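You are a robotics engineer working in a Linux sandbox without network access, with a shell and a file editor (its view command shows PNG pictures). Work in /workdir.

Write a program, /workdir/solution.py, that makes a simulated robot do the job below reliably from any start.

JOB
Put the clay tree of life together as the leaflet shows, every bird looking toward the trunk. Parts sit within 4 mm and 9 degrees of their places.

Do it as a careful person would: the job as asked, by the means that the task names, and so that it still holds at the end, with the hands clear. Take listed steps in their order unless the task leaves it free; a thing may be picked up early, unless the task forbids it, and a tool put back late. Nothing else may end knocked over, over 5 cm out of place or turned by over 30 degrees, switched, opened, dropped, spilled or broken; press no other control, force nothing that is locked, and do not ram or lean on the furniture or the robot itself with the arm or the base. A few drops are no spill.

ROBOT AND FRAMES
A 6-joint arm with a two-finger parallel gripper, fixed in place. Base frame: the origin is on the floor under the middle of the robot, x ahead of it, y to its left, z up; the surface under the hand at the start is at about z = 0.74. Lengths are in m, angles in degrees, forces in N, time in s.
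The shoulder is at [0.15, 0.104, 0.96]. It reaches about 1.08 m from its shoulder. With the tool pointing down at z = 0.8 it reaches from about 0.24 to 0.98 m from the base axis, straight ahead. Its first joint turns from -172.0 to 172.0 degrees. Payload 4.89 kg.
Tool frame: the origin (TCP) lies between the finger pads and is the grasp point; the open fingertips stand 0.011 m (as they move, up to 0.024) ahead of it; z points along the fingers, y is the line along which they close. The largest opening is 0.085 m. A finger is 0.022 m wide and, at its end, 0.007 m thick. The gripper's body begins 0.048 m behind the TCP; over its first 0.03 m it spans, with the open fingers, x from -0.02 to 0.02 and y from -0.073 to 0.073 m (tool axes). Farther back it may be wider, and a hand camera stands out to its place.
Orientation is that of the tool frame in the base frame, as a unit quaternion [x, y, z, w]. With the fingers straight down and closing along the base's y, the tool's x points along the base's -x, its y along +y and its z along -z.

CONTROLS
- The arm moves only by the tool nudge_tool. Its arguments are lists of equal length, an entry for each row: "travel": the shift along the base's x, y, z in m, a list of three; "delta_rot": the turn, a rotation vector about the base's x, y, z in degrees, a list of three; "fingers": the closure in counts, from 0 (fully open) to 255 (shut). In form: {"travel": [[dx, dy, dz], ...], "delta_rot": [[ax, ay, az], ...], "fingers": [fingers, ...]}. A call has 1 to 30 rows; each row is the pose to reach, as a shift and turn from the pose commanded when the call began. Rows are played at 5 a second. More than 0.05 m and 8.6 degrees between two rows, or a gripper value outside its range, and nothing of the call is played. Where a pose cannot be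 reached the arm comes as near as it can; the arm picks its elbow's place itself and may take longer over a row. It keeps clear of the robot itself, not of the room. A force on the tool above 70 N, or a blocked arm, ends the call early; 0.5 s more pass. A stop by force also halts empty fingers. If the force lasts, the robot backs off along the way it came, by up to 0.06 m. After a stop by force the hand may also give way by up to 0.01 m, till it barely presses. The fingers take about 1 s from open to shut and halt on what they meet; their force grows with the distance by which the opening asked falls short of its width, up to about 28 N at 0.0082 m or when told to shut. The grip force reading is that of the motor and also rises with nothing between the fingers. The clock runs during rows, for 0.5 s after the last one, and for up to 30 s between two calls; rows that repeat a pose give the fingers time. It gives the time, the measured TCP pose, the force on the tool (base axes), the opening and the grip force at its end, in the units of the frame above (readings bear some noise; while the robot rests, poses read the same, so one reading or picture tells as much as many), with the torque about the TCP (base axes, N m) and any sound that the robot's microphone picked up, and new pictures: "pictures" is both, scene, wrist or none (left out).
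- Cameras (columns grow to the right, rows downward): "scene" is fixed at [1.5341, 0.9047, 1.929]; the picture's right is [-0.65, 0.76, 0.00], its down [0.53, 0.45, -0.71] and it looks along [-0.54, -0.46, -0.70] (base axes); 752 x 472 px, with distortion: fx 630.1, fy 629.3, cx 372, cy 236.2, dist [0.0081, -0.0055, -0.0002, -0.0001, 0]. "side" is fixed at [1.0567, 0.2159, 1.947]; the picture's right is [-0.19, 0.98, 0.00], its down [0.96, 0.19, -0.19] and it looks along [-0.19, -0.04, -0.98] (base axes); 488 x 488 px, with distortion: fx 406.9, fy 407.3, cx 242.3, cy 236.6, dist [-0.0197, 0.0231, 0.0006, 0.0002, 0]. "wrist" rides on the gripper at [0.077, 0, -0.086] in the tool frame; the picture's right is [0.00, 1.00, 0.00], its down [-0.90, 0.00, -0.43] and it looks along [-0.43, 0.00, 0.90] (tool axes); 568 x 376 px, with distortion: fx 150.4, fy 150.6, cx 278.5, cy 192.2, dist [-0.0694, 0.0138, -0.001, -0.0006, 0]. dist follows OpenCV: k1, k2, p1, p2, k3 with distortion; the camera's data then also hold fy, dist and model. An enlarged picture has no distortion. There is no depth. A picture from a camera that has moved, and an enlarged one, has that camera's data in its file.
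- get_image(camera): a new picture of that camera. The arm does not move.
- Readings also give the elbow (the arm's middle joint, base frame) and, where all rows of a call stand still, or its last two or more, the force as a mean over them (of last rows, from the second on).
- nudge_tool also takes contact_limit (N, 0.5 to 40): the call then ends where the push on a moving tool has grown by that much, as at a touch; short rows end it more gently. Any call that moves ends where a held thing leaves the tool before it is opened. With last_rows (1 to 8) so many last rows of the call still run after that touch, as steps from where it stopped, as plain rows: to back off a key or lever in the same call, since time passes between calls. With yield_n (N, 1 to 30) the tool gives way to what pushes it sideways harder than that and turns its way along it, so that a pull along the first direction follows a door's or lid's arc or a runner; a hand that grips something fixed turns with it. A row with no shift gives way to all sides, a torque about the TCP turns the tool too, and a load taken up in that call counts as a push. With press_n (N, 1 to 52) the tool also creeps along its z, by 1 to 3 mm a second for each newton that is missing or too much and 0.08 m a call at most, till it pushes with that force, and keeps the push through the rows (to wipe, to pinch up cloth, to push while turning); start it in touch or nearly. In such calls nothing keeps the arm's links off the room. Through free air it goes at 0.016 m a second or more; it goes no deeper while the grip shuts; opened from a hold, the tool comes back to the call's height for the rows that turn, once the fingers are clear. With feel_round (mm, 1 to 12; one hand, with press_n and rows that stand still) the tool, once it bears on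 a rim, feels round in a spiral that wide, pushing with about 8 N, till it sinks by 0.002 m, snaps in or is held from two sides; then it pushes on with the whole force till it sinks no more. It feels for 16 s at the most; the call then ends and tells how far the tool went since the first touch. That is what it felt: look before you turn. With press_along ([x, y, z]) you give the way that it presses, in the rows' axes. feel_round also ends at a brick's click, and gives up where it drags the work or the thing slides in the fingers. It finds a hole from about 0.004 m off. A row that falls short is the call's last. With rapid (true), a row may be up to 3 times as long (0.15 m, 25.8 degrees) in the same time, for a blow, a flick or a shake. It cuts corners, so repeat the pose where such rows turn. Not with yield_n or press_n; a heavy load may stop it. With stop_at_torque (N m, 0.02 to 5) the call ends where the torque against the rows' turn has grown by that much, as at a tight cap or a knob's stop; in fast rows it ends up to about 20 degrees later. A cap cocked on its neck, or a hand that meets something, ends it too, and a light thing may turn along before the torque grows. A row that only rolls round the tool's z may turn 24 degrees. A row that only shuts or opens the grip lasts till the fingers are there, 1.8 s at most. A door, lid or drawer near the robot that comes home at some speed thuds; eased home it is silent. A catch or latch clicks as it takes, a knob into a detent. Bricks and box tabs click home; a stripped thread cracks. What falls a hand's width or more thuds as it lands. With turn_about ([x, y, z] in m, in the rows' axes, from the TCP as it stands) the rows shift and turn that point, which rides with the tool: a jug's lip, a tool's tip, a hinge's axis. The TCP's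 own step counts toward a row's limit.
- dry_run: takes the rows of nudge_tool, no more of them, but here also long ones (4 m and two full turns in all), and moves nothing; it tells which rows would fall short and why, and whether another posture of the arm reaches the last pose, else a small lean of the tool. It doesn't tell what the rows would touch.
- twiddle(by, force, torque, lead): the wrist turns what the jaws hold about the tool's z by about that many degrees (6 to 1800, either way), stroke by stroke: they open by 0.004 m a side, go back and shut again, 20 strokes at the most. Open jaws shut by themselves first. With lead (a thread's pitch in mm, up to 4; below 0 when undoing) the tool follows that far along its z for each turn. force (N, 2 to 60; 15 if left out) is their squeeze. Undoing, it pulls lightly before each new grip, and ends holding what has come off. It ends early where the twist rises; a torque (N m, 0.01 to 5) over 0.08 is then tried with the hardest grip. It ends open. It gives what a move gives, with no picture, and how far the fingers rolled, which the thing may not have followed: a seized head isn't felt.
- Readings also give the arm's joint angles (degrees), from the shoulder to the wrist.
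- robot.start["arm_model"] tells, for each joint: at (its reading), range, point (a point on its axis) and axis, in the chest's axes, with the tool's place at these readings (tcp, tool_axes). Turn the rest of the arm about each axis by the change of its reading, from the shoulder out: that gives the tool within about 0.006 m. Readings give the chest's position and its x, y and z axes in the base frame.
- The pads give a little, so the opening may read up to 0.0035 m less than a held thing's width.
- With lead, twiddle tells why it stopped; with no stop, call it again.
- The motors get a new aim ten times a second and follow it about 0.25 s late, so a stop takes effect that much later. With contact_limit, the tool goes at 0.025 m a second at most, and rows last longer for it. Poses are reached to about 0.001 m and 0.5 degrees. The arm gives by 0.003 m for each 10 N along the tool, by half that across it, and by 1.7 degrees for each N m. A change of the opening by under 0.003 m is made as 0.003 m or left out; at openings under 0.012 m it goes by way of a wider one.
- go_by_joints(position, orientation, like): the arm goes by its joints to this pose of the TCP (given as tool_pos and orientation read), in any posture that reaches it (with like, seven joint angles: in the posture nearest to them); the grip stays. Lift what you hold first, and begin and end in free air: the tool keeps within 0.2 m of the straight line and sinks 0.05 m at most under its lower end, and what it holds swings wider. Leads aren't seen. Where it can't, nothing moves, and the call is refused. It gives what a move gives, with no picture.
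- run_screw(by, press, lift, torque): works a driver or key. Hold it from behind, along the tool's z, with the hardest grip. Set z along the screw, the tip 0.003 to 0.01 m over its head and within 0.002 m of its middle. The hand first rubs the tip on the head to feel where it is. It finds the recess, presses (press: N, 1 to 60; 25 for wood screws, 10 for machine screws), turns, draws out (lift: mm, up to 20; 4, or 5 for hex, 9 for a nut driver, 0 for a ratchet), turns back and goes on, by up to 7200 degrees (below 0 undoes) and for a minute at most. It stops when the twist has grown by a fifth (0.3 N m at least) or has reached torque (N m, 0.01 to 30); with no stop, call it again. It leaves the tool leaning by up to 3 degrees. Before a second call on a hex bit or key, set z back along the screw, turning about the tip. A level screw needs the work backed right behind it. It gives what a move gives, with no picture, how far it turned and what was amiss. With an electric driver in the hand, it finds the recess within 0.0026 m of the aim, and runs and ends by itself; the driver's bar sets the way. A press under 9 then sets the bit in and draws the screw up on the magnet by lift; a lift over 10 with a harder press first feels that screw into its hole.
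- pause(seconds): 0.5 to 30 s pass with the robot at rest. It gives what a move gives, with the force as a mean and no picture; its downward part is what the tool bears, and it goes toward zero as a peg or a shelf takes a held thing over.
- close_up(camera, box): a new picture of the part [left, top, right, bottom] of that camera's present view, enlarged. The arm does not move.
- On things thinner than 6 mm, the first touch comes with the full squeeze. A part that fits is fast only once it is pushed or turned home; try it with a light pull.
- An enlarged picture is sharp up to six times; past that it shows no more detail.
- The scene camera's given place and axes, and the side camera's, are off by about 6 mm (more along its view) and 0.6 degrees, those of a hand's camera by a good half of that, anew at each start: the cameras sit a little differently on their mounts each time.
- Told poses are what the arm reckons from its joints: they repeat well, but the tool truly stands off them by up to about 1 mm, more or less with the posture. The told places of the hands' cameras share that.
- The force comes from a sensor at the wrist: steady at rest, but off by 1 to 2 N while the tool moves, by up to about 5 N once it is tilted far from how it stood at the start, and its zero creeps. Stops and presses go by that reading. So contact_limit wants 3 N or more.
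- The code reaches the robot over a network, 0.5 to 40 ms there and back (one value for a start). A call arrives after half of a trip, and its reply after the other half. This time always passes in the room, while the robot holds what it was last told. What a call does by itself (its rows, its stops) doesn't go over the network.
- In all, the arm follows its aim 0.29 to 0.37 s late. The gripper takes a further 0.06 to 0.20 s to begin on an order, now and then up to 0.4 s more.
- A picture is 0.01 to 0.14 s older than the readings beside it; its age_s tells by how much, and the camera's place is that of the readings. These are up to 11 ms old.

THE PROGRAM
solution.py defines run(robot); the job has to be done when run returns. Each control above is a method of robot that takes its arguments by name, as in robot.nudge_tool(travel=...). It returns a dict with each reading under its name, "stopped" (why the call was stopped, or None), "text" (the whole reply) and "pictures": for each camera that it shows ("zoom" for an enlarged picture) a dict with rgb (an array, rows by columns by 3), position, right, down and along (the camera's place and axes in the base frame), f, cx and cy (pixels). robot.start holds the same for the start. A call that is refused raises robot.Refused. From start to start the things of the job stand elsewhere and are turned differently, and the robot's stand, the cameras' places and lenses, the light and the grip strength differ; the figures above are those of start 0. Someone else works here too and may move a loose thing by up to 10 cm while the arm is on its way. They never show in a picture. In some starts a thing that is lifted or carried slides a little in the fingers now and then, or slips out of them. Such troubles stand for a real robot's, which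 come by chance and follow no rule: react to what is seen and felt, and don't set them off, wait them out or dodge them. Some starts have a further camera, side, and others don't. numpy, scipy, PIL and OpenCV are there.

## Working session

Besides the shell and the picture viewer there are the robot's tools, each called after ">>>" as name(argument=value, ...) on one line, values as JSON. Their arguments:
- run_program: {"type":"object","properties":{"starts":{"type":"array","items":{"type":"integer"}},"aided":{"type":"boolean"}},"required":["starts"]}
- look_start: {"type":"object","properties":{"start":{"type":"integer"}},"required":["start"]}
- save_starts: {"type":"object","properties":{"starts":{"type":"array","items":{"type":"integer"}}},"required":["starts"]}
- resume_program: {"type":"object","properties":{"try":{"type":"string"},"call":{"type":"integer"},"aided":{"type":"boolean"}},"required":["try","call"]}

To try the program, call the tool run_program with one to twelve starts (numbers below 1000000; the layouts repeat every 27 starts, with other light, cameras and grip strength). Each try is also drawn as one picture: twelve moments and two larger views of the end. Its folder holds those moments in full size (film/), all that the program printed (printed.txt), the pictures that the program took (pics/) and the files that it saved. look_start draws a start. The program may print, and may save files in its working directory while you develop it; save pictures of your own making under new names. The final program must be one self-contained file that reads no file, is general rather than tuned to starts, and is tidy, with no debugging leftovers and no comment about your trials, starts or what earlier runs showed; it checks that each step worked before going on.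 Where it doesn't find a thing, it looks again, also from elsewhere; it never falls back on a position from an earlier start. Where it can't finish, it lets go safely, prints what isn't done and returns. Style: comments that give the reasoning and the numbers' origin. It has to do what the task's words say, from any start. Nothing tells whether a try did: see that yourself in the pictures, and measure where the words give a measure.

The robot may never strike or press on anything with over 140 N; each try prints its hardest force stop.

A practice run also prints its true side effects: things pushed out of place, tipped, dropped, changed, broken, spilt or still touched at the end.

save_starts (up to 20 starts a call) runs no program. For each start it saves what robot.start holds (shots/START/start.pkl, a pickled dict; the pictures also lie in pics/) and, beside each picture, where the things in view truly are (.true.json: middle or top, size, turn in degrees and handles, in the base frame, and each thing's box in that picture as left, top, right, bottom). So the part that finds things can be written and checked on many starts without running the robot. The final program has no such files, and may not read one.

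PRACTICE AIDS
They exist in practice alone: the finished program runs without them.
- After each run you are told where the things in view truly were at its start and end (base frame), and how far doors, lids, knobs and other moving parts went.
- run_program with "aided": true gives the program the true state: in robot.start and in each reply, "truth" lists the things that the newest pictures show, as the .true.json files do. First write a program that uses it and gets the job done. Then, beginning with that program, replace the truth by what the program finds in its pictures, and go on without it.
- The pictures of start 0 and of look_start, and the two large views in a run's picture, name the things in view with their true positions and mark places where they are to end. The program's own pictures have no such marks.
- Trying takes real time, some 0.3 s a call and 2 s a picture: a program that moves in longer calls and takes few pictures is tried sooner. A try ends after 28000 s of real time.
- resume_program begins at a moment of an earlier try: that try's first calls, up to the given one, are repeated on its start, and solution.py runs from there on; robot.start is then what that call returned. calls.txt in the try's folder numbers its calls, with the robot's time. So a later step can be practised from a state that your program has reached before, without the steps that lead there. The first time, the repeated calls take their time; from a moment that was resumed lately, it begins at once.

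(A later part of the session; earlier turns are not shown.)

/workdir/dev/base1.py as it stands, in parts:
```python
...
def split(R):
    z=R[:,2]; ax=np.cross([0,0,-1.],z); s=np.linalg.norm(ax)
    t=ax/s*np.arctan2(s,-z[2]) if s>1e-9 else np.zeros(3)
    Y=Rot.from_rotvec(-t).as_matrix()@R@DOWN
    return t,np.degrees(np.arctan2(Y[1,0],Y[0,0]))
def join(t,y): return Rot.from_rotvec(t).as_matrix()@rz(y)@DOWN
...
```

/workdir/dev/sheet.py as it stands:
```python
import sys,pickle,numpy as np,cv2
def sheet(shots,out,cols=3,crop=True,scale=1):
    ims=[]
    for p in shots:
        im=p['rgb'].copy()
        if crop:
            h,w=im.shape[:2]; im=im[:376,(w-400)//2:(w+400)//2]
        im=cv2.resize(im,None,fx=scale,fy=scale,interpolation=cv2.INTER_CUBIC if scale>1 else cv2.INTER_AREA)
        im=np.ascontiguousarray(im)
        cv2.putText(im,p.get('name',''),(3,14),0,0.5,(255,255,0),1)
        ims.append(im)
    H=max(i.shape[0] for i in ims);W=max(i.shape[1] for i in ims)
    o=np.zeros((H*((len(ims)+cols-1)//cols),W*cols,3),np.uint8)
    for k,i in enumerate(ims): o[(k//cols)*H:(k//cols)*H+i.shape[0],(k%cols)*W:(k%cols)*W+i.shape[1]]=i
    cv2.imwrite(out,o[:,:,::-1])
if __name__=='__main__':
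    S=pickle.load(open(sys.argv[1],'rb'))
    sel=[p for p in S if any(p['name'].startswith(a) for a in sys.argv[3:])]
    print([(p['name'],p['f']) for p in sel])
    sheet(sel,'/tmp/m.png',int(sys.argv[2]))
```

View /tmp/m.png

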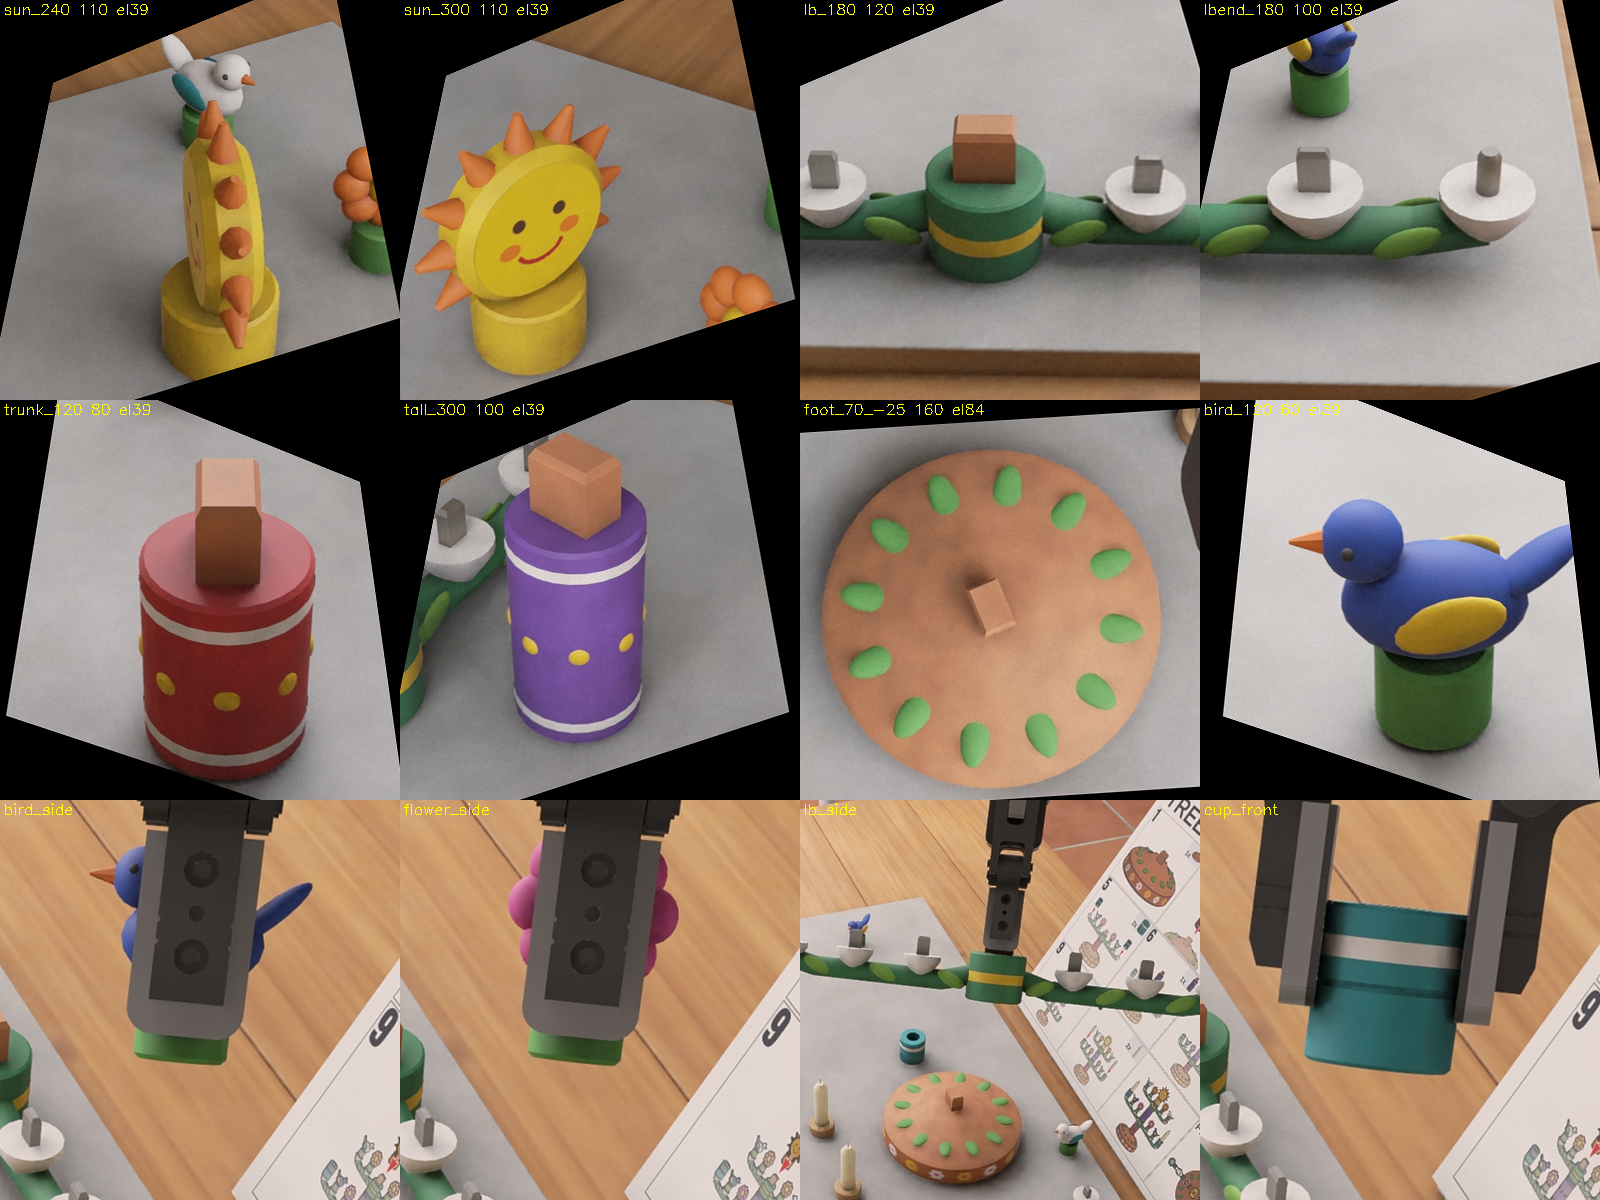

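```bash
cd /workdir/dev; cat > p1_geom.py <<'E'
import itertools

import cv2
import numpy as np
from scipy.spatial import cKDTree
from scipy.spatial.transform import Rotation

MM = 0.001
X, Y, Z = np.eye(3)


# ---------------------------------------------------------------------------
# Poses: 4x4 matrices, in metres and degrees
# ---------------------------------------------------------------------------

def unit(v):
    return v / np.maximum(np.linalg.norm(v, axis=-1, keepdims=True), 1e-12)


def pose(place=(0, 0, 0), axes=np.eye(3)):
    out = np.eye(4)
    out[:3, :3], out[:3, 3] = axes, place
    return out


def rotation(vector):
    """The matrix of a rotation vector given in degrees."""
    return cv2.Rodrigues(np.radians(np.asarray(vector, float)))[0]


def turn(axis, degrees):
    return pose(axes=rotation(np.asarray(axis) * degrees))


def rotation_vector(matrix):
    return Rotation.from_matrix(matrix[:3, :3]).as_rotvec(degrees=True)


def inverse(t):
    return pose(-t[:3, :3].T @ t[:3, 3], t[:3, :3].T)


def apply(t, points):
    return np.asarray(points) @ t[:3, :3].T + t[:3, 3]


def shifted(t, by):
    return pose(t[:3, 3] + by, t[:3, :3])


def angle(a, b):
    return np.degrees(np.arccos(np.clip(np.dot(unit(a), unit(b)), -1, 1)))


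def apart(a, b):
    """Distance and angle between two poses."""
    cosine = (np.sum(a[:3, :3] * b[:3, :3]) - 1) / 2
    return np.linalg.norm(a[:3, 3] - b[:3, 3]), np.degrees(np.arccos(np.clip(cosine, -1, 1)))


def heading(v):
    return np.degrees(np.arctan2(v[1], v[0]))


def wrap(degrees):
    return (degrees + 180) % 360 - 180


def swing(a, b):
    """The smallest rotation (vector, degrees) that takes direction a to b."""
    return unit(np.cross(a, b)) * angle(a, b)


# ---------------------------------------------------------------------------
# Shapes: unions of simple convex solids, which rays can be cast at
# ---------------------------------------------------------------------------
# A solid is (form, colour, middle, half axes as columns, taper), given in mm.
# In its own unit coordinates u, a ball is |u| <= 1; a rod (round) and a block
# (square) span |u_z| <= 1 and have the half widths 1 + taper * u_z.

BALL, ROD, BLOCK = range(3)


def ball(colour, middle, radii, pitch=0, yaw=0):
    axes = rotation(Z * yaw) @ rotation(Y * pitch) * radii
    return [(BALL, colour, np.array(middle, float), axes, (0, 0))]


def rod(colour, start, end, r0, r1):
    start, end = np.array(start, float), np.array(end, float)
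    along = unit(end - start)
    across = unit(np.cross(along, X if abs(along[1]) > 0.9 else Y))
    r = (r0 + r1) / 2
    axes = np.c_[across * r, np.cross(along, across) * r, (end - start) / 2]
    return [(ROD, colour, (start + end) / 2, axes, ((r1 - r) / r,) * 2)]


def lathe(colour, profile, x=0):
    """Upright rods through the (radius, height) points of a profile."""
    return [solid for (r0, z0), (r1, z1) in zip(profile, profile[1:]) if z1 > z0
            for solid in rod(colour, (x, 0, z0), (x, 0, z1), r0, r1)]


def drum(colour, r, height, bevel):
    return lathe(colour, [(r - bevel, 0), (r, bevel), (r, height - bevel), (r - bevel, height)])


def band(colour, r, z0, z1):
    return lathe(colour, [(r, z0), (r, z1)])


def block(colour, low, high, narrowing=0):
    low, high = np.array(low, float), np.array(high, float)
    half = (high - low) / 2 - np.array([1, 1, 0]) * narrowing / 2
    return [(BLOCK, colour, (low + high) / 2, np.diag(half), tuple(-narrowing / 2 / half[:2]))]


def tenon(colour, x, z, length, width, height, bevel):
    a, b, shoulder = length / 2, width / 2, z + height - bevel
    return (block(colour, (x - a, -b, z - 1), (x + a, b, shoulder))
            + block(colour, (x - a, -b, shoulder), (x + a, b, z + height), bevel))


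class Shape:
    def __init__(self, solids):
        form, colour, middle, axes, taper = zip(*solids)
        self.form = np.array(form)
        self.colour = np.array([COLOUR_NAMES.index(c) for c in colour] + [-1])
        self.middle, self.axes = np.array(middle) * MM, np.array(axes) * MM
        self.taper = np.array(taper, float)
        self.to_unit = np.linalg.inv(self.axes)
        half = np.linalg.norm(self.axes, axis=1)
        wide = half[:, :2] * (1 + abs(self.taper))
        self.reach = np.choose(self.form, [half.max(1), np.hypot(wide[:, 0], half[:, 2]),
                                           np.hypot(np.hypot(*wide.T), half[:, 2])])
        self.points = self.surface(max(2 * MM, half.max() / 25))
        self.low, self.high = self.points.min(0), self.points.max(0)
        self.centre = (self.low + self.high) / 2
        self.radius = np.linalg.norm(self.points - self.centre, axis=1).max()

    def surface(self, spacing):
        """Points on the solids' skins, about `spacing` apart."""
        points = []
        for form, middle, axes, taper in zip(self.form, self.middle, self.axes, self.taper):
            steps = [np.linspace(-1, 1, 2 * int(h / spacing) + 3) for h in np.linalg.norm(axes, axis=0)]
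            u = np.stack(np.meshgrid(*steps), -1).reshape(-1, 3)
            u = u[abs(u).max(1) > 0.999]
            if form == BALL:
                u = unit(u)
            elif form == ROD:
                u[:, :2] = unit(u[:, :2]) * abs(u[:, :2]).max(1, keepdims=True)
            u[:, :2] *= 1 + taper * u[:, 2:]
            points.append(u @ axes.T + middle)
        points = np.vstack(points)
        return points[np.unique(np.round(points / spacing * 1.5), axis=0, return_index=True)[1]]

    def cast(self, place, origin, rays):
        """Depth (inf for a miss) and colour (-1) at which unit rays meet the shape at `place`."""
        rays = rays @ place[:3, :3]
        offset = apply(inverse(place), origin) - self.middle
        # Only pairs of a ray and a solid whose bounding ball it meets are worked out.
        ray, solid = np.nonzero((offset ** 2).sum(1) - (rays @ offset.T) ** 2 < self.reach ** 2)
        ox, oy, oz = np.einsum('qij,qj->qi', self.to_unit, offset)[solid].T
        dx, dy, dz = np.einsum('nij,nj->ni', self.to_unit[solid], rays[ray]).T + 1e-9
        form, (kx, ky) = self.form[solid], self.taper[solid].T
        near = np.minimum((-1 - oz) / dz, (1 - oz) / dz)
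        far = np.maximum((-1 - oz) / dz, (1 - oz) / dz)
        square = np.where(form == BALL, 1, -kx ** 2)
        a = dx ** 2 + dy ** 2 + square * dz ** 2
        b = ox * dx + oy * dy + (square * oz - kx) * dz
        c = ox ** 2 + oy ** 2 + (square * oz - 2 * kx) * oz - 1
        disc = b * b - a * c
        root = np.sqrt(np.maximum(disc, 0))
        enter, leave = (-b - root) / a, (-b + root) / a
        # A ray steeper than a cone's side stays inside it on the wide end.
        enter = np.where((a < 0) & (kx * dz < 0), -np.inf, enter)
        leave = np.where((a < 0) & (kx * dz > 0), np.inf, np.where(disc < 0, -np.inf, leave))
        flat = form == BLOCK
        enter[flat], leave[flat] = -np.inf, np.inf
        for o, d, k in ((ox, dx, kx), (-ox, -dx, kx), (oy, dy, ky), (-oy, -dy, ky)):
            rate = (d - k * dz)[flat]
            t = (1 + k * oz - o)[flat] / rate
            enter[flat] = np.maximum(enter[flat], np.where(rate < 0, t, -np.inf))
            leave[flat] = np.minimum(leave[flat], np.where(rate > 0, t, np.inf))
        near, far = np.maximum(near, enter), np.minimum(far, leave)
        hits = np.nonzero((near < far) & (near > 0))[0]
        hits = hits[np.argsort(-near[hits])]  # the nearest hit of a ray is written last
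        depth, first = np.full(len(rays), np.inf), np.full(len(rays), -1)
        depth[ray[hits]], first[ray[hits]] = near[hits], solid[hits]
        return depth, self.colour[first]
E
cat > colours0.py <<'E'
# hue, half width; saturation from, to; value (board = 1) from, to
COLOURS = {
    'blue': (226, 14, 0.35, 1, 0.15, 2), 'pink': (328, 14, 0.3, 1, 0.3, 2), 'orange': (22, 9, 0.55, 1, 0.4, 2),
    'yellow': (48, 10, 0.5, 1, 0.3, 2), 'teal': (186, 14, 0.35, 1, 0.15, 2), 'red': (357, 9, 0.45, 1, 0.3, 2),
    'purple': (268, 14, 0.3, 1, 0.3, 2), 'stem': (110, 16, 0.3, 1, 0.1, 2), 'bough': (140, 16, 0.3, 1, 0.1, 2),
    'leaf': (92, 16, 0.35, 1, 0.2, 2), 'clay': (21, 8, 0.33, 0.7, 0.3, 2), 'wax': (48, 16, 0.12, 0.38, 0.5, 2),
    'white': (0, 180, 0, 0.16, 0.7, 2), 'steel': (0, 180, 0, 0.18, 0.35, 1.1), 'hole': (186, 25, 0.3, 1, 0, 0.45),
    'wood': (29, 8, 0.3, 0.75, 0.3, 2), 'board': (0, 180, 0, 0.1, 0.5, 1.2), 'black': (0, 180, 0, 0.3, 0, 0.6),
}
COLOUR_NAMES = list(COLOURS)
E
cat > p3_vision.py <<'E'


# ---------------------------------------------------------------------------
# Pictures
# ---------------------------------------------------------------------------

def likeness(hsv, colour):
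    """How well pixels (hue, saturation, value) match a named colour, 0 to 1."""
    hue, spread, s_low, s_high, v_low, v_high = np.moveaxis(COLOUR_TABLE[colour], -1, 0)
    h, s, v = np.moveaxis(hsv, -1, 0)
    miss = ((np.maximum(abs(wrap(h - hue)) - spread, 0) / 4) ** 2
            + (np.maximum(np.maximum(s_low - s, s - s_high), 0) / 0.05) ** 2
            + (np.maximum(np.maximum(v_low - v, v - v_high), 0) / 0.1) ** 2)
    return np.exp(-miss / 2)


class View:
    """A picture without distortion, with the camera's pose (x right, y down, z along)."""

    def __init__(self, picture, hand=None, opening=0.0):
        self.rgb = picture['rgb']
        self.f, self.centre = picture['f'], np.array([picture['cx'], picture['cy']])
        if 'dist' in picture:
            lens = lambda fy: np.array([[self.f, 0, picture['cx']], [0, fy, picture['cy']], [0, 0, 1]])
            self.rgb = cv2.undistort(self.rgb, lens(picture['fy']), np.array(picture['dist']), None, lens(self.f))
        axes = Rotation.from_matrix(np.c_[picture['right'], picture['down'], picture['along']]).as_matrix()
        self.told = pose(picture['position'], axes)
        self.camera = self.told
        self.size = np.array(self.rgb.shape[1::-1])
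        self.grey = np.full(3, 160, np.float32)  # the board's colour in this picture
        self.hand, self.opening = hand, opening

    @property
    def eye(self):
        return self.camera[:3, 3]

    def project(self, points):
        local = apply(inverse(self.camera), points)
        return self.f * local[..., :2] / np.maximum(local[..., 2:], 1e-3) + self.centre

    def rays(self, pixels):
        flat = (np.reshape(pixels, (-1, 2)) - self.centre) / self.f
        return unit(np.c_[flat, np.ones(len(flat))]) @ self.camera[:3, :3].T

    def inside(self, pixels, border=0):
        return np.all((pixels >= border) & (pixels <= self.size - 1 - border), -1)

    def pixel_size(self, point):
        return apply(inverse(self.camera), point)[..., 2] / self.f

    def sample(self, pixels):
        """Colours at a 2D array of pixels, as multiples of the board's grey."""
        colours = cv2.remap(self.rgb, pixels.astype(np.float32), None, cv2.INTER_LINEAR,
                            borderMode=cv2.BORDER_REPLICATE)
        return colours / self.grey

    def covered(self, rays, depth, others):
        """Which rays meet one of the other (shape, pose) pairs before `depth`."""
        hidden = np.zeros(len(rays), bool)
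        for shape, place in others:
            offset = apply(place, shape.centre) - self.eye
            near = offset @ offset - (rays @ offset) ** 2 < shape.radius ** 2
            if near.any():
                hidden[near] |= shape.cast(place, self.eye, rays[near])[0] < depth[near]
        return hidden


def to_hsv(colours):
    return cv2.cvtColor(colours.astype(np.float32), cv2.COLOR_RGB2HSV)


def pixel_grid(low, high, step):
    return np.stack(np.meshgrid(np.arange(low[0], high[0], step), np.arange(low[1], high[1], step)), -1)


# ---------------------------------------------------------------------------
# Fitting a shape's pose to the edges in pictures
# ---------------------------------------------------------------------------

RING = np.array([(np.cos(a), np.sin(a)) for a in np.arange(12) * np.pi / 6 + 0.2])


def outline(view, shape, place, others, cells=90):
    """Where a view should show borders between colours: pixels, normals, the colours
    on the near and on the far side, and the points on the shape."""
    def cast(pixels):
        return shape.cast(place, view.eye, view.rays(pixels))

    box = view.project(apply(place, shape.points[::5]))
    low, high = np.maximum(box.min(0) - 8, 2), np.minimum(box.max(0) + 8, view.size - 2)
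    if np.any(high - low < 8):
        return None
    step = max(np.sqrt(np.prod(high - low)) / cells, 1.0)
    grid = pixel_grid(low, high, step)
    colour = cast(grid)[1].reshape(grid.shape[:2])
    across, down = colour[:, :-1] != colour[:, 1:], colour[:-1] != colour[1:]
    a, b = np.r_[grid[:, :-1][across], grid[:-1][down]], np.r_[grid[:, 1:][across], grid[1:][down]]
    first = np.r_[colour[:, :-1][across], colour[:-1][down]]
    if len(a) < 8:
        return None
    some = np.unique(np.linspace(0, len(a) - 1, 600).astype(int))
    a, b, first = a[some], b[some], first[some]
    for _ in range(4):
        middle = (a + b) / 2
        same = (cast(middle)[1] == first)[:, None]
        a, b = np.where(same, middle, a), np.where(same, b, middle)
    (depth_a, colour_a), (depth_b, colour_b) = cast(a), cast(b)
    a_near = depth_a < depth_b
    near, far = np.where(a_near, colour_a, colour_b), np.where(a_near, colour_b, colour_a)
    pixels, depth = (a + b) / 2, np.minimum(depth_a, depth_b)
    # A ring of rays gives the border's normal and weeds out corners and slivers.
    around = cast(pixels[:, None] + RING * np.clip(step, 1.5, 2.5))[1].reshape(len(pixels), -1)
    is_near, is_far = around == near[:, None], around == far[:, None]
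    normals = (is_far * 1.0 - is_near) @ RING
    keep = (np.linalg.norm(normals, axis=1) > 6.8) & ((is_near | is_far).all(1))
    normals = unit(normals)
    for side in (-3, 3):
        keep &= ~view.covered(view.rays(pixels + side * normals), depth + MM, others)
    if keep.sum() < 8:
        return None
    points = view.eye + view.rays(pixels) * depth[:, None]
    return pixels[keep], normals[keep], near[keep], far[keep], points[keep]


def find_edges(view, pixels, normals, near, far, span):
    """Along each normal, the offset (pixels) and quality of the step from the near
    colour to the far one. A colour of -1 stands for any background."""
    step = max(0.5, span / 16)
    side = max(int(round(2.0 / step)), 1)
    along = np.arange(-span - 2 * side * step, span + 2.01 * side * step, step)
    line = pixels[:, None] + normals[:, None] * along[:, None]
    tangent = normals[:, None, ::-1] * (1, -1)
    colours = sum(view.sample(line + k * tangent) for k in (-1, 0, 1)) / 3
    hsv = to_hsv(colours)
    like_near = likeness(hsv, near[:, None])
    tinted = COLOUR_TABLE[near, 1] < 180
    like_far = np.where(far[:, None] >= 0, likeness(hsv, far[:, None]), 1 - 0.7 * like_near * tinted[:, None])
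    # Changes of tint count double: shadows change only the brightness.
    colours = 2 * colours - colours.mean(2, keepdims=True)
    colours = cv2.GaussianBlur(colours, (0, 1), 0.7 / step)
    slope = np.linalg.norm(np.gradient(colours, step, axis=1), axis=2)
    fits = (0.08 + np.roll(like_near, side, 1)) * (0.08 + np.roll(like_far, -side, 1))
    peak = (slope >= np.roll(slope, 1, 1)) & (slope > np.roll(slope, -1, 1)) & (abs(along) <= span)
    quality = peak * fits * slope / (slope + 0.05) * (slope > 0.015) * view.inside(line, 1)
    best = np.clip(np.argmax(quality / (1 + (along / span) ** 2), 1), 1, len(along) - 2)
    rows = np.arange(len(best))
    before, at, after = (slope[rows, best + k] for k in (-1, 0, 1))
    fine = np.clip((after - before) / np.maximum(2 * (2 * at - before - after), 1e-9), -0.5, 0.5)
    return along[best] + fine * step, quality[rows, best]


class Edges:
    """Edges found in one view. Each spans a plane with the eye, in which its point of the
    shape has to lie: so the pose follows from distances between points and planes."""

    def __init__(self, view, shape, place, others, span):
        self.view, self.count = view, 0
        found = outline(view, shape, place, others)
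        if found is None:
            return
        pixels, normals, near, far, points = found
        self.pixel = np.maximum(view.pixel_size(points), 1e-5)
        span = float(np.clip(span / np.median(self.pixel), 2.5, 40))
        offset, self.quality = find_edges(view, pixels, normals, near, far, span)
        seen = pixels + normals * offset[:, None]
        self.planes = unit(np.cross(view.rays(seen), view.rays(seen + normals[:, ::-1] * (1, -1))))
        self.local = apply(inverse(place), points)
        self.span, self.count = span * self.pixel, len(pixels)

    def misses(self, place):
        points = apply(place, self.local)
        return points, ((points - self.view.eye) * self.planes).sum(1)

    def weights(self, miss, tight):
        """Tukey weights. An edge is good to half a pixel or 0.15 mm, and as errors run
        along whole borders a view counts as no more than 40 separate edges."""
        noise = np.maximum(0.5 * self.pixel, 0.15 * MM)
        cut = np.maximum(self.span * tight, 3 * noise)
        robust = np.maximum(1 - (miss / cut) ** 2, 0) ** 2
        return robust * np.minimum(self.quality / 0.5, 1) / noise ** 2 * min(1, 40 / self.count)

    def agreeing(self, place):
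        close = abs(self.misses(place)[1]) < np.maximum(1.2 * self.pixel, 0.4 * MM)
        return np.sum(close & (self.quality > 0.12))


def moved(place, step):
    """A pose after a shift (m) and a turn about its own origin (radians), in base axes."""
    return pose(place[:3, 3] + step[:3], rotation(np.degrees(step[3:])) @ place[:3, :3])


def difference(a, b):
    return np.r_[a[:3, 3] - b[:3, 3], np.radians(rotation_vector(a[:3, :3] @ b[:3, :3].T))]


def trust(shift, tilt, axes=np.eye(3)):
    """The information matrix of a belief good to `shift` (mm) along, and `tilt` (degrees)
    about, the given axes."""
    frame = np.kron(np.eye(2), axes[:3, :3])
    spread = np.r_[np.ones(3) * shift * MM, np.radians(np.ones(3) * tilt)]
    return frame @ np.diag(spread ** -2) @ frame.T


class Fit:
    def __init__(self, place, info, agreement, count):
        self.place, self.info, self.agreement, self.count = place, info, agreement, count


def fit(shape, place, views, others=(), spans=(4, 2, 1), prior=None, info=None):
    """Refines a pose, searching ever closer (spans, mm) round the outline. `prior` and
    `info` hold what is known beforehand. `agreement` is the share of edges that match."""
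    prior = place if prior is None else prior
    info = trust(20, 15) if info is None else info
    found, total = [], info
    for span in spans:
        found = [Edges(v, shape, place, list(others) + hand_shapes(v), span * MM) for v in views]
        found = [e for e in found if e.count]
        for tight in (1.5, 1.0, 0.6, 0.4, 0.3):
            total, pull = info.copy(), info @ difference(prior, place)
            for edges in found:
                points, miss = edges.misses(place)
                rows = np.c_[edges.planes, np.cross(points - place[:3, 3], edges.planes)]
                weighted = rows.T * edges.weights(miss, tight)
                total += weighted @ rows
                pull -= weighted @ miss
            place = moved(place, np.linalg.solve(total, pull))
    count = sum(e.count for e in found)
    return Fit(place, total, sum(e.agreeing(place) for e in found) / max(count, 1), count)


def calibrate(shape, place, views, correction):
    """Fits one thing and the error of the hand camera's mount to many views of that thing.
    The mount is told to about 4 mm and 0.4 degrees, which serves as the prior."""
    for span in (6, 4, 2, 1):
        for view in views:
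            view.camera = view.told @ correction
        found = [Edges(v, shape, place, hand_shapes(v), span * MM) for v in views]
        found = [e for e in found if e.count]
        seen = [e.planes @ e.view.camera[:3, :3] for e in found]
        for tight in (1.5, 1.0, 0.6, 0.4, 0.3):
            total = np.zeros((12, 12))
            total[:6, :6], total[6:, 6:] = trust(50, (0.1, 0.1, 20)), trust(4, 0.4)
            error = np.r_[0, 0, 0, np.radians(swing(place[:3, 2], Z)), difference(np.eye(4), correction)]
            pull = total @ error
            for edges, planes in zip(found, seen):
                view = edges.view
                view.camera = view.told @ correction
                edges.planes = planes @ view.camera[:3, :3].T
                points, miss = edges.misses(place)
                rows = np.c_[edges.planes, np.cross(points - place[:3, 3], edges.planes), -planes,
                             -np.cross(points - view.eye, edges.planes) @ view.camera[:3, :3]]
                weighted = rows.T * edges.weights(miss, tight)
                total += weighted @ rows
                pull -= weighted @ miss
            step = np.linalg.solve(total, pull)
            place, correction = moved(place, step[:6]), correction @ moved(np.eye(4), step[6:])
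    for view in views:
        view.camera = view.told @ correction
    return place, correction
E
cat > devlib.py <<'E'
import pickle,sys,json,glob,os,time
HERE=os.path.dirname(os.path.abspath(__file__))
def src(*names): return '\n'.join(open(os.path.join(HERE,n)).read() for n in names)
E
cat > measure.py <<'E'
from devlib import *
exec(src('p1_geom.py','colours0.py'))
COLOUR_TABLE=np.array(list(COLOURS.values()),np.float32)
exec(src('p3_vision.py'))
def hand_shapes(v): return []
from sheet import sheet
def load(run):
    out={}
    for p in pickle.load(open(f'/workdir/runs/{run}/shots.pkl','rb')):
        v=View(p); v.name=p['name']; v.tool=pose(p['tool_p'],p['tool_R']); v.width=p.get('width')
        hsv=to_hsv(v.rgb/255); m=(hsv[...,1]<0.13)&(hsv[...,2]>0.4)
        if m.sum()>2000: v.grey=np.median(v.rgb[m],0).astype(np.float32)
        out[v.name]=v
    return out
def overlay(v,items,size=400,name=''):
    pts=np.vstack([v.project(apply(pl,sh.points)) for sh,pl in items[:1]])
    lo=np.maximum(pts.min(0)-10,0);hi=np.minimum(pts.max(0)+10,v.size); k=size/max((hi-lo).max(),20)
    im=cv2.warpAffine(v.rgb,np.array([[k,0,-lo[0]*k],[0,k,-lo[1]*k]]),(size,size),flags=cv2.INTER_CUBIC)
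    for sh,pl in items:
        o=outline(v,sh,pl,hand_shapes(v),140)
        if o is None: continue
        for p in o[0]: cv2.circle(im,tuple(int(round(a*4)) for a in (p-lo)*k),3,(255,255,255),-1,cv2.LINE_AA,2); cv2.circle(im,tuple(int(round(a*4)) for a in (p-lo)*k),1,(0,0,0),-1,8,2)
    return dict(rgb=im,name=name or getattr(v,'name',''))
def m_foot(r=70,h=22,bev=1,r2=45,h2=32,r3=16,h3=45,lr=52,lz=31,la=9,lb=5.5,lc=3,lp=0,tl=18,tw=12,th=14,tb=1.3):
    s=lathe('clay',[(r,0),(r,h),(r2,h2),(r3,h3)])+tenon('clay',0,h3,tl,tw,th,tb)
    for a in range(0,360,30): s+=ball('stem',(lr*np.cos(np.radians(a)),lr*np.sin(np.radians(a)),lz),(la,lb,lc),lp,a)
    return s
def m_trunk(colour='red',r=17,h=48,bev=1,b0=5,b1=8,br=17.15,dr=16.6,dz=24,da=1.2,db=2.4,tl=18,tw=12,th=14,tb=1.3):
    s=drum(colour,r,h,bev)+band('white',br,b0,b1)+band('white',br,h-b1,h-b0)+tenon('clay',0,h,tl,tw,th,tb)
    for a in range(0,360,45): s+=ball('yellow',(dr*np.cos(np.radians(a)),dr*np.sin(np.radians(a)),dz),(da,db,db),0,a)
    return s
def m_bird(colour='blue',wing='yellow',r=9,h=14,bev=1,bx=0,bz=22,ba=14.5,bb=8.3,bc=8.5,bp=0,hx=10.5,hz=34,hr=6,k0=15,k1=21,kz=34,kz1=33.5,kr=2,tx=-16.5,tz=29,ta=9,tb=4.5,tc=2,tp=45,wx=-2,wy=7.5,wz=23,wa=8.5,wb=1.7,wc=4.5,wp=10):
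    s=drum('stem',r,h,bev)+ball(colour,(bx,0,bz),(ba,bb,bc),bp)+ball(colour,(hx,0,hz),(hr,hr,hr))+rod('orange',(k0,0,kz),(k1,0,kz1),kr,0.2)+ball(colour,(tx,0,tz),(ta,tb,tc),tp)
    for y in (-wy,wy): s+=ball(wing,(wx,y,wz),(wa,wb,wc),wp)
    return s
def m_flower(colour='pink',r=9,h=14,bev=1,z=29,pr=11,pa=5.8,pb=4.5,pc=5.8,ca=6.5,cb=5.5):
    s=drum('stem',r,h,bev)+ball('yellow',(0,0,z),(ca,cb,ca))
    for a in np.arange(22.5,360,45): s+=ball(colour,(pr*np.cos(np.radians(a)),0,z+pr*np.sin(np.radians(a))),(pa,pb,pc),-a)
    return s
def m_cup(r=14,h=30,bev=1,b0=20,b1=24,br=14.15,hr=7.5):
    return drum('teal',r,h,bev)+band('white',br,b0,b1)+band('hole',hr,h-1,h+0.03)
def m_candle(r=7,h=55,r1=2.8,h1=61,wr=0.5,h2=66):
    return lathe('wax',[(r,0),(r,h),(r1,h1)])+band('white',wr,h1,h2)
def m_holder(r=14,h=10,bev=0.8,hr=7.6): return drum('wood',r,h,bev)
def m_sun(r=16,h=22,bev=1,z=48,dr=27,dt=6,db=2.5,dbt=2.5,r0=26,r1=36,ra=4.2,rb=1.2,da=30,a0=0):
    s=drum('yellow',r,h,bev)+rod('yellow',(0,-dt+dbt,z),(0,dt-dbt,z),dr,dr)
    for k in (-1,1): s+=rod('yellow',(0,k*(dt-dbt),z),(0,k*dt,z),dr,dr-db)
    for a in np.radians(np.arange(-4,5)*da+a0):
        d=np.array([np.sin(a),0,np.cos(a)]); s+=rod('orange',d*r0+Z*z,d*r1+Z*z,ra,rb)
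    return s
def m_bough(n=3,r=18,h=33,bev=1,b0=13,b1=19,br=18.15,tl=18,tw=12,th=14,tb=1.3,x0=45,pitch=45,dr=12,dz=26,dr1=11,dz1=22,dr0=6,dz0=16,pl=8,pw=4,ph=11,pb=0.8,rr=2.75,
            az0=16,az1=11,az2=10,az3=13,ar0=7,ar1=6.5,ar2=6,ar3=5.5,lx=-18,ly=6,lz=12,lz0=14,la=8.5,lb=1.7,lc=4,lp=10):
    s=drum('bough',r,h,bev)+band('yellow',br,b0,b1)+tenon('clay',0,h,tl,tw,th,tb)
    xs=[x0+pitch*i for i in range(n)]
    arm=[(16,az0,ar0),(xs[0],az1,ar1),(xs[1],az2,ar2)]+([(xs[2],az3,ar3)] if n==3 else [])
    for k in (-1,1):
        for (xa,za,ra),(xb,zb,rb) in zip(arm,arm[1:]): s+=rod('bough',(k*xa,0,za),(k*xb,0,zb),ra,rb)
        for i,x in enumerate(xs):
            s+=lathe('white',[(dr0,dz0),(dr1,dz1),(dr,dz)],k*x)
            s+=tenon('steel',k*x,dz,pl,pw,ph,pb) if i<2 else lathe('steel',[(rr,dz),(rr,dz+ph-pb),(rr-pb,dz+ph)],k*x)
            for y in (-ly,ly): s+=ball('leaf',(k*(x+lx),y,lz0 if i==0 else lz),(la,lb,lc),-k*lp)
    return s
import inspect
def defaults(fn): return {k:p.default for k,p in inspect.signature(fn).parameters.items()}
class Quick(Shape):
    def surface(self,sp): return super().surface(0.02)
def crossing(view,shape,place,pix,nrm,near,w=5):
    a=pix-nrm*w;b=pix+nrm*w
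    ok=shape.cast(place,view.eye,view.rays(a))[1]==near
    ok&=shape.cast(place,view.eye,view.rays(b))[1]!=near
    for _ in range(11):
        m=(a+b)/2; s=(shape.cast(place,view.eye,view.rays(m))[1]==near)[:,None]
        a=np.where(s,m,a);b=np.where(s,b,m)
    return (((a+b)/2-pix)*nrm).sum(1),ok
def shapefit(fn,P,free,groups,spans=(3,2,1.5,1,0.7,0.7),zfix=0.15):
    """groups: list of [place, views, others, overrides]"""
    P={**defaults(fn),**P}; P0=dict(P)
    for span in spans:
        n=len(free)+6*len(groups); H=np.zeros((n,n));g=np.zeros(n); agree=[]
        for gi,G in enumerate(groups):
            Q={**P,**G[3]}; sh=Shape(fn(**Q))
            ds=[0.5 if k.endswith('p') and k!='lpx' or k in('a0',) else 0.1 for k in free]
            alt=[Quick(fn(**{**Q,k:Q[k]+d})) if k not in G[3] else None for k,d in zip(free,ds)]
            place=G[0]; c=len(free)+6*gi
            for v in G[1]:
                o=outline(v,sh,place,G[2],110)
                if o is None: continue
                pix,nrm,near,far,pts=o; ps=v.pixel_size(pts)
                sp=float(np.clip(span*MM/np.median(ps),2.5,40))
                off,q=find_edges(v,pix,nrm,near,far,sp)
                base,ok=crossing(v,sh,place,pix,nrm,near,2.0)
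                J=np.zeros((len(pix),n))
                for j,(s2,d) in enumerate(zip(alt,ds)):
                    if s2 is None: continue
                    x,o2=crossing(v,s2,place,pix,nrm,near,2.0); J[:,j]=np.where(o2,(x-base)/d,0)
                for j in range(6):
                    st=np.zeros(6); st[j]=1e-4 if j<3 else 1e-3
                    J[:,c+j]=((v.project(apply(moved(place,st)@inverse(place),pts))-v.project(pts))*nrm).sum(1)/st[j]
                r=off-base
                w=ok*np.minimum(q/0.5,1)/(1+(r/(sp*0.25))**2)*(ps/0.15e-3)**2*40/len(r)
                H+=(J.T*w)@J; g+=(J.T*w)@r; agree.append(np.mean((abs(r*ps)<0.3e-3)&(q>0.12)))
            I=trust((30,30,zfix),(0.1,0.1,20)); H[c:c+6,c:c+6]+=I
            g[c:c+6]+=I@np.r_[0,0,(G[4] if len(G)>4 else 0.752)-place[2,3],np.radians(swing(place[:3,2],Z))]
        for j,k in enumerate(free):
            sg=20 if ds[j]==0.5 else 3; H[j,j]+=1/sg**2*4; g[j]+=(P0[k]-P[k])/sg**2*0.5
        st=np.linalg.solve(H,g)
        for j,k in enumerate(free): P[k]=P[k]+float(np.clip(st[j],-(8 if ds[j]==0.5 else 1.5),8 if ds[j]==0.5 else 1.5))
        for gi,G in enumerate(groups): c=len(free)+6*gi; G[0]=moved(G[0],st[c:c+6])
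    sd=np.sqrt(np.diag(np.linalg.inv(H)))
    print(fn.__name__,'agree',np.round(np.mean(agree),2),' '.join(f'{k}={P[k]:.2f}'+(f'(±{s:.1f})' if s>0.25 else '') for k,s in zip(free,sd)))
    for G in groups: print('   ',np.round(G[0][:3,3]*1000,1),round(heading(G[0][:3,0]),1))
    return P
def at(x,y,yaw,z=0.752): return pose((x,y,z))@turn(Z,yaw)
E
cat > m1.py <<'E'
from measure import *
V=load('004_start1')
fv=[v for n,v in V.items() if n.startswith('foot')]
t=time.time()
P=defaults(m_foot); corr=np.eye(4); pl=at(0.635,0.123,89)
for it in range(3):
    pl,corr=calibrate(Shape(m_foot(**P)),pl,fv,corr)
    print(np.round(pl[:3,3]*1000,1),heading(pl[:3,0]),np.round(corr[:3,3]*1000,2),np.round(rotation_vector(corr),2),time.time()-t)
    G=[[pl,fv,[],{}]]
    P=shapefit(m_foot,P,'r h lr lz la lb lc lp r2 h2'.split(),G,(3,2,1)); pl=G[0][0]
pickle.dump((P,corr,pl),open('foot1.pkl','wb'))
sheet([overlay(v,[(Shape(m_foot(**P)),pl)]) for v in fv[:8]],'/tmp/m.png',4,crop=False)
E
python3 m1.py
```

```text
[634.7 122.  751.2] 89.07368219358203 [-3.22  3.86  3.15] [ 0.08 -0.21  0.03] 0.6342041492462158
m_foot agree 0.76 r=69.92 h=21.72 lr=49.23(±0.3) lz=29.93 la=11.77(±0.3) lb=5.73 lc=2.02 lp=1.23(±0.5) r2=42.28(±1.3) h2=32.63(±0.5)
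    [634.6 122.  752. ] 89.1
[634.7 122.1 752. ] 89.06906122190777 [-3.18  3.48  3.19] [-0.01 -0.22  0.03] 3.526524305343628
m_foot agree 0.91 r=69.90 h=21.81 lr=49.44 lz=29.86 la=11.55 lb=5.69 lc=2.38 lp=1.05(±0.4) r2=38.85(±1.3) h2=33.70(±0.5)
    [634.7 122.1 752. ] 89.1
[634.7 122.1 751.9] 89.04114457230396 [-3.17  3.46  3.22] [-0.01 -0.22  0.06] 6.305402755737305
m_foot agree 0.92 r=69.89 h=21.79 lr=49.52 lz=29.85 la=11.46 lb=5.68 lc=2.36 lp=1.08(±0.4) r2=35.91(±1.4) h2=34.76(±0.5)
    [634.7 122.1 752. ] 89.0
```

View /tmp/m.png

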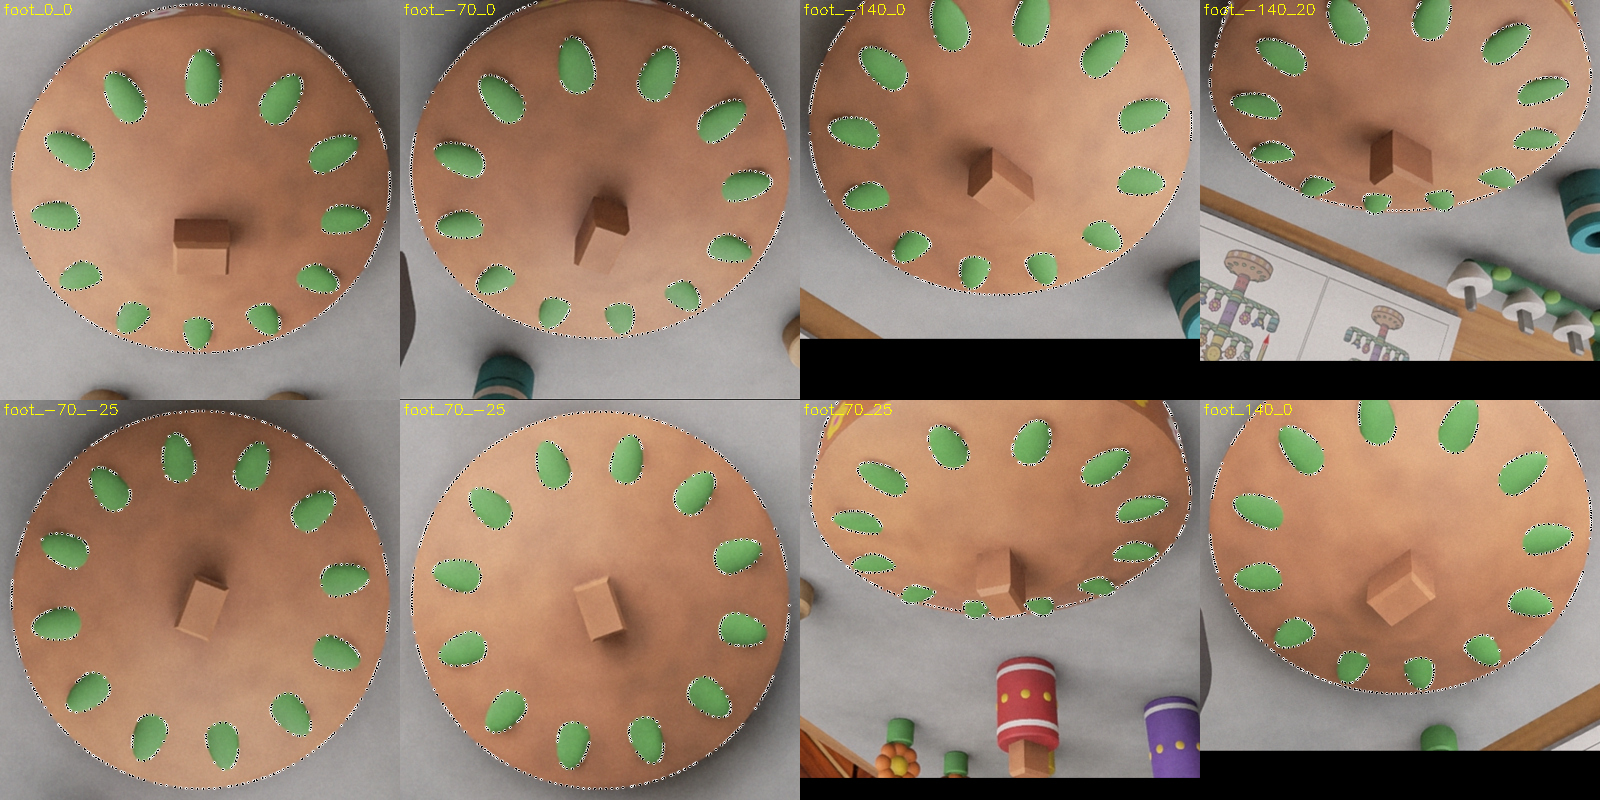

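```bash
cd /workdir/dev; cat > m2.py <<'E'
from measure import *
V=load('004_start1'); Pf,corr,fpl=pickle.load(open('foot1.pkl','rb'))
W=load('003_start0'); 
V6=load('006_start0')
pl,corr0=calibrate(Shape(m_foot(**Pf)),at(0.726,0.271,90),[v for n,v in V6.items() if n.startswith('foot')],np.eye(4))
print(pl[:3,3],corr0[:3,3],rotation_vector(corr0))
for v in V.values(): v.camera=v.told@corr
for v in W.values(): v.camera=v.told@corr0
def vs(V,k): return [v for n,v in V.items() if n.startswith(k+'_') and 'scene' not in n]
R={};L=[]
def do(name,fn,P,free,G,show=2,pre=(6,3,2)):
    for g in G: g[0]=fit(Shape(fn(**{**P,**g[3]})),g[0],g[1],g[2],pre,info=trust((10,10,0.3),(0.3,0.3,10))).place
    P=shapefit(fn,P,free.split(),G); P=shapefit(fn,P,free.split(),G,(1,0.7,0.7)); R[name]=P
    for v in G[0][1][:show]: L.append(overlay(v,[(Shape(fn(**{**P,**G[0][3]})),G[0][0])]))
do('bird',m_bird,{},'r h bx bz ba bb bc bp hx hz hr k1 kz kz1 kr tx tz ta tb tc tp wx wy wz wa wb wc wp',[[at(0.62,-0.219,31),vs(V,'bird'),[],{}],[at(0.781,-0.03,-86),vs(W,'bird'),[],{}]])
do('flower',m_flower,{},'r h z pr pa pb pc ca cb',[[at(0.769,-0.206,-120),vs(V,'flower'),[],{}],[at(0.737,-0.052,-139),vs(W,'flower'),[],{}]],1)
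do('cup',m_cup,{},'r h bev b0 b1 br hr',[[at(0.783,-0.131,0),vs(V,'cup'),[],{}]],1)
do('trunk',m_trunk,{},'r h bev b0 b1 dr dz db tl tw th tb',[[at(0.68,0.292,-60),vs(V,'trunk'),[],{}],[at(0.851,0.07,-49),vs(W,'trunk'),[],{}]],1)
do('tall',m_trunk,{**R['trunk'],'colour':'purple','h':65,'dz':32.5},'h b0 b1 dz th',[[at(0.609,0.378,168),vs(V,'tall'),[],{}],[at(0.897,0.339,104),vs(W,'tall'),[],{}]],1)
H=Shape(m_holder())
do('candle',m_candle,{},'r h r1 h1 h2',[[at(0.76,0.076,0),vs(V,'candle'),[(H,at(0.76,0.076,0))],{}],[at(0.851,0.225,0),vs(W,'candle'),[(H,at(0.851,0.225,0))],{}]],1)
do('lb',m_bough,{},'r h bev b0 b1 tl tw th tb x0 pitch dr dz dr1 dz1 dr0 dz0 pl pw ph pb rr az0 az1 az2 az3 ar0 ar1 ar2 ar3 lx ly lz lz0 la lb lc lp',[[at(0.55,-0.131,89),vs(V,'lb')+vs(V,'lbend'),[],{}],[at(0.643,0.016,90),vs(W,'lb')+vs(W,'lbend'),[],{}]],0)
pickle.dump((R,corr,corr0),open('shapes1.pkl','wb'))
sh=Shape(m_bough(**R['lb'])); pl=fit(sh,at(0.55,-0.131,89),vs(V,'lb')+vs(V,'lbend')).place
L.append(overlay(V['lbend_180'],[(sh,pl)]))
sheet(L,'/tmp/m.png',4,crop=False)
E
time python3 m2.py
```

```text
[0.72608456 0.27144235 0.75213252] [ 0.00264463 -0.00066605  0.00215944] [-0.35976859  0.24971376  0.16494814]
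m_bird agree 0.68 r=9.04 h=14.75(±0.5) bx=0.03 bz=22.86 ba=13.78 bb=8.43 bc=8.91 bp=0.44(±0.5) hx=10.54 hz=33.90 hr=5.92 k1=21.69(±0.3) kz=33.72 kz1=33.97 kr=2.18 tx=-14.11 tz=28.68 ta=10.09(±0.3) tb=4.44 tc=2.25 tp=43.67(±1.0) wx=-1.97 wy=7.41 wz=23.85 wa=8.42 wb=1.73 wc=4.50 wp=19.89(±0.7)
    [ 619.6 -219.4  751.9] 30.6
    [781.5 -29.8 751.8] -86.5
m_bird agree 0.69 r=9.04 h=14.60(±0.4) bx=0.05 bz=22.86 ba=13.75 bb=8.44 bc=8.93 bp=0.43(±0.5) hx=10.54 hz=33.91 hr=5.92 k1=21.61(±0.3) kz=33.71 kz1=33.98 kr=2.21 tx=-14.04 tz=28.67 ta=10.14(±0.4) tb=4.44 tc=2.36 tp=43.67(±1.0) wx=-1.96 wy=7.41 wz=23.85 wa=8.42 wb=1.73 wc=4.51 wp=20.00(±0.7)
    [ 619.6 -219.4  751.9] 30.7
    [781.5 -29.8 751.8] -86.5
m_flower agree 0.53 r=8.98 h=15.03 z=28.54 pr=10.50 pa=4.96 pb=4.12 pc=10.41 ca=7.00 cb=5.38
    [ 767.8 -206.9  751.7] -119.1
    [737.5 -51.7 752. ] -139.0
m_flower agree 0.55 r=8.97 h=15.01 z=28.53 pr=10.58 pa=4.98 pb=4.19 pc=10.44 ca=7.01 cb=5.39
    [ 767.8 -206.9  751.7] -119.0
    [737.5 -51.7 752.1] -138.9
m_cup agree 0.64 r=13.95 h=29.76 bev=0.69 b0=19.79 b1=23.69 br=14.12 hr=7.29
    [ 781.8 -132.2  751.7] 5.4
m_cup agree 0.71 r=13.94 h=29.76 bev=0.69 b0=19.79 b1=23.67 br=14.13 hr=7.29
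    [ 781.7 -132.2  751.7] 6.4
m_trunk agree 0.75 r=17.00 h=44.63 bev=0.84 b0=4.84 b1=7.80 dr=16.49 dz=22.31 db=2.73 tl=17.89 tw=12.04 th=17.62(±0.4) tb=2.36(±0.5)
    [679.4 291.7 752. ] -58.6
    [850.8  71.3 751.8] -49.9
m_trunk agree 0.74 r=17.00 h=44.58 bev=0.82 b0=4.82 b1=7.79 dr=16.50 dz=22.29 db=2.72 tl=17.85 tw=12.00 th=18.02(±0.5) tb=2.68(±0.5)
    [679.4 291.7 752. ] -58.6
    [850.8  71.3 751.8] -49.7
m_trunk agree 0.85 h=61.68 b0=4.88 b1=7.86 dz=30.98 th=18.50
    [608.8 376.4 752. ] 167.5
    [897.3 340.  752.1] 103.7
m_trunk agree 0.84 h=61.65 b0=4.87 b1=7.85 dz=30.96 th=18.51
    [608.8 376.4 752. ] 167.5
    [897.3 340.  752.1] 103.8
m_candle agree 0.75 r=6.98 h=59.52 r1=4.02 h1=64.06 h2=68.21(±0.3)
    [759.3  75.  752.1] 145.8
    [851.  225.9 752. ] -1.3
m_candle agree 0.76 r=6.97 h=59.58 r1=3.93 h1=64.28 h2=68.31(±0.3)
    [759.3  75.  752.1] 178.5
    [851.  225.9 752. ] -2.2
m_bough agree 0.57 r=17.95 h=29.81 bev=0.92 b0=11.85 b1=17.83 tl=18.02 tw=12.04 th=17.57(±0.3) tb=2.09(±0.4) x0=47.99 pitch=43.61 dr=12.02 dz=23.88 dr1=11.19 dz1=19.59 dr0=6.96(±0.3) dz0=13.43(±0.4) pl=7.85 pw=3.96 ph=12.81(±0.6) pb=2.02(±0.6) rr=2.89 az0=13.45 az1=9.95 az2=10.06 az3=11.09 ar0=6.47 ar1=6.39 ar2=6.44 ar3=5.79 lx=-19.85 ly=5.96 lz=10.91 lz0=10.99 la=9.23 lb=1.77 lc=3.99 lp=24.35(±0.4)
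    [ 549.  -131.4  752.1] 89.1
    [643.8  16.5 751.8] 89.9
m_bough agree 0.59 r=17.96 h=29.71 bev=0.88 b0=11.77 b1=17.79 tl=18.03 tw=12.05 th=17.67(±0.3) tb=2.14(±0.4) x0=48.08 pitch=43.59 dr=12.02 dz=23.82 dr1=11.37 dz1=19.72 dr0=6.38(±0.3) dz0=12.45(±0.3) pl=7.92 pw=3.99 ph=13.40(±0.5) pb=2.57(±0.5) rr=2.92 az0=13.37 az1=9.91 az2=10.02 az3=10.82 ar0=6.42 ar1=6.37 ar2=6.44 ar3=5.85 lx=-19.92 ly=5.96 lz=10.86 lz0=10.91 la=9.25 lb=1.76 lc=3.98 lp=24.47(±0.4)
    [ 549.  -131.4  752.1] 89.1
    [643.8  16.5 751.8] 89.9
real	1m7.239s
user	1m35.674s
sys	0m0.080s
```

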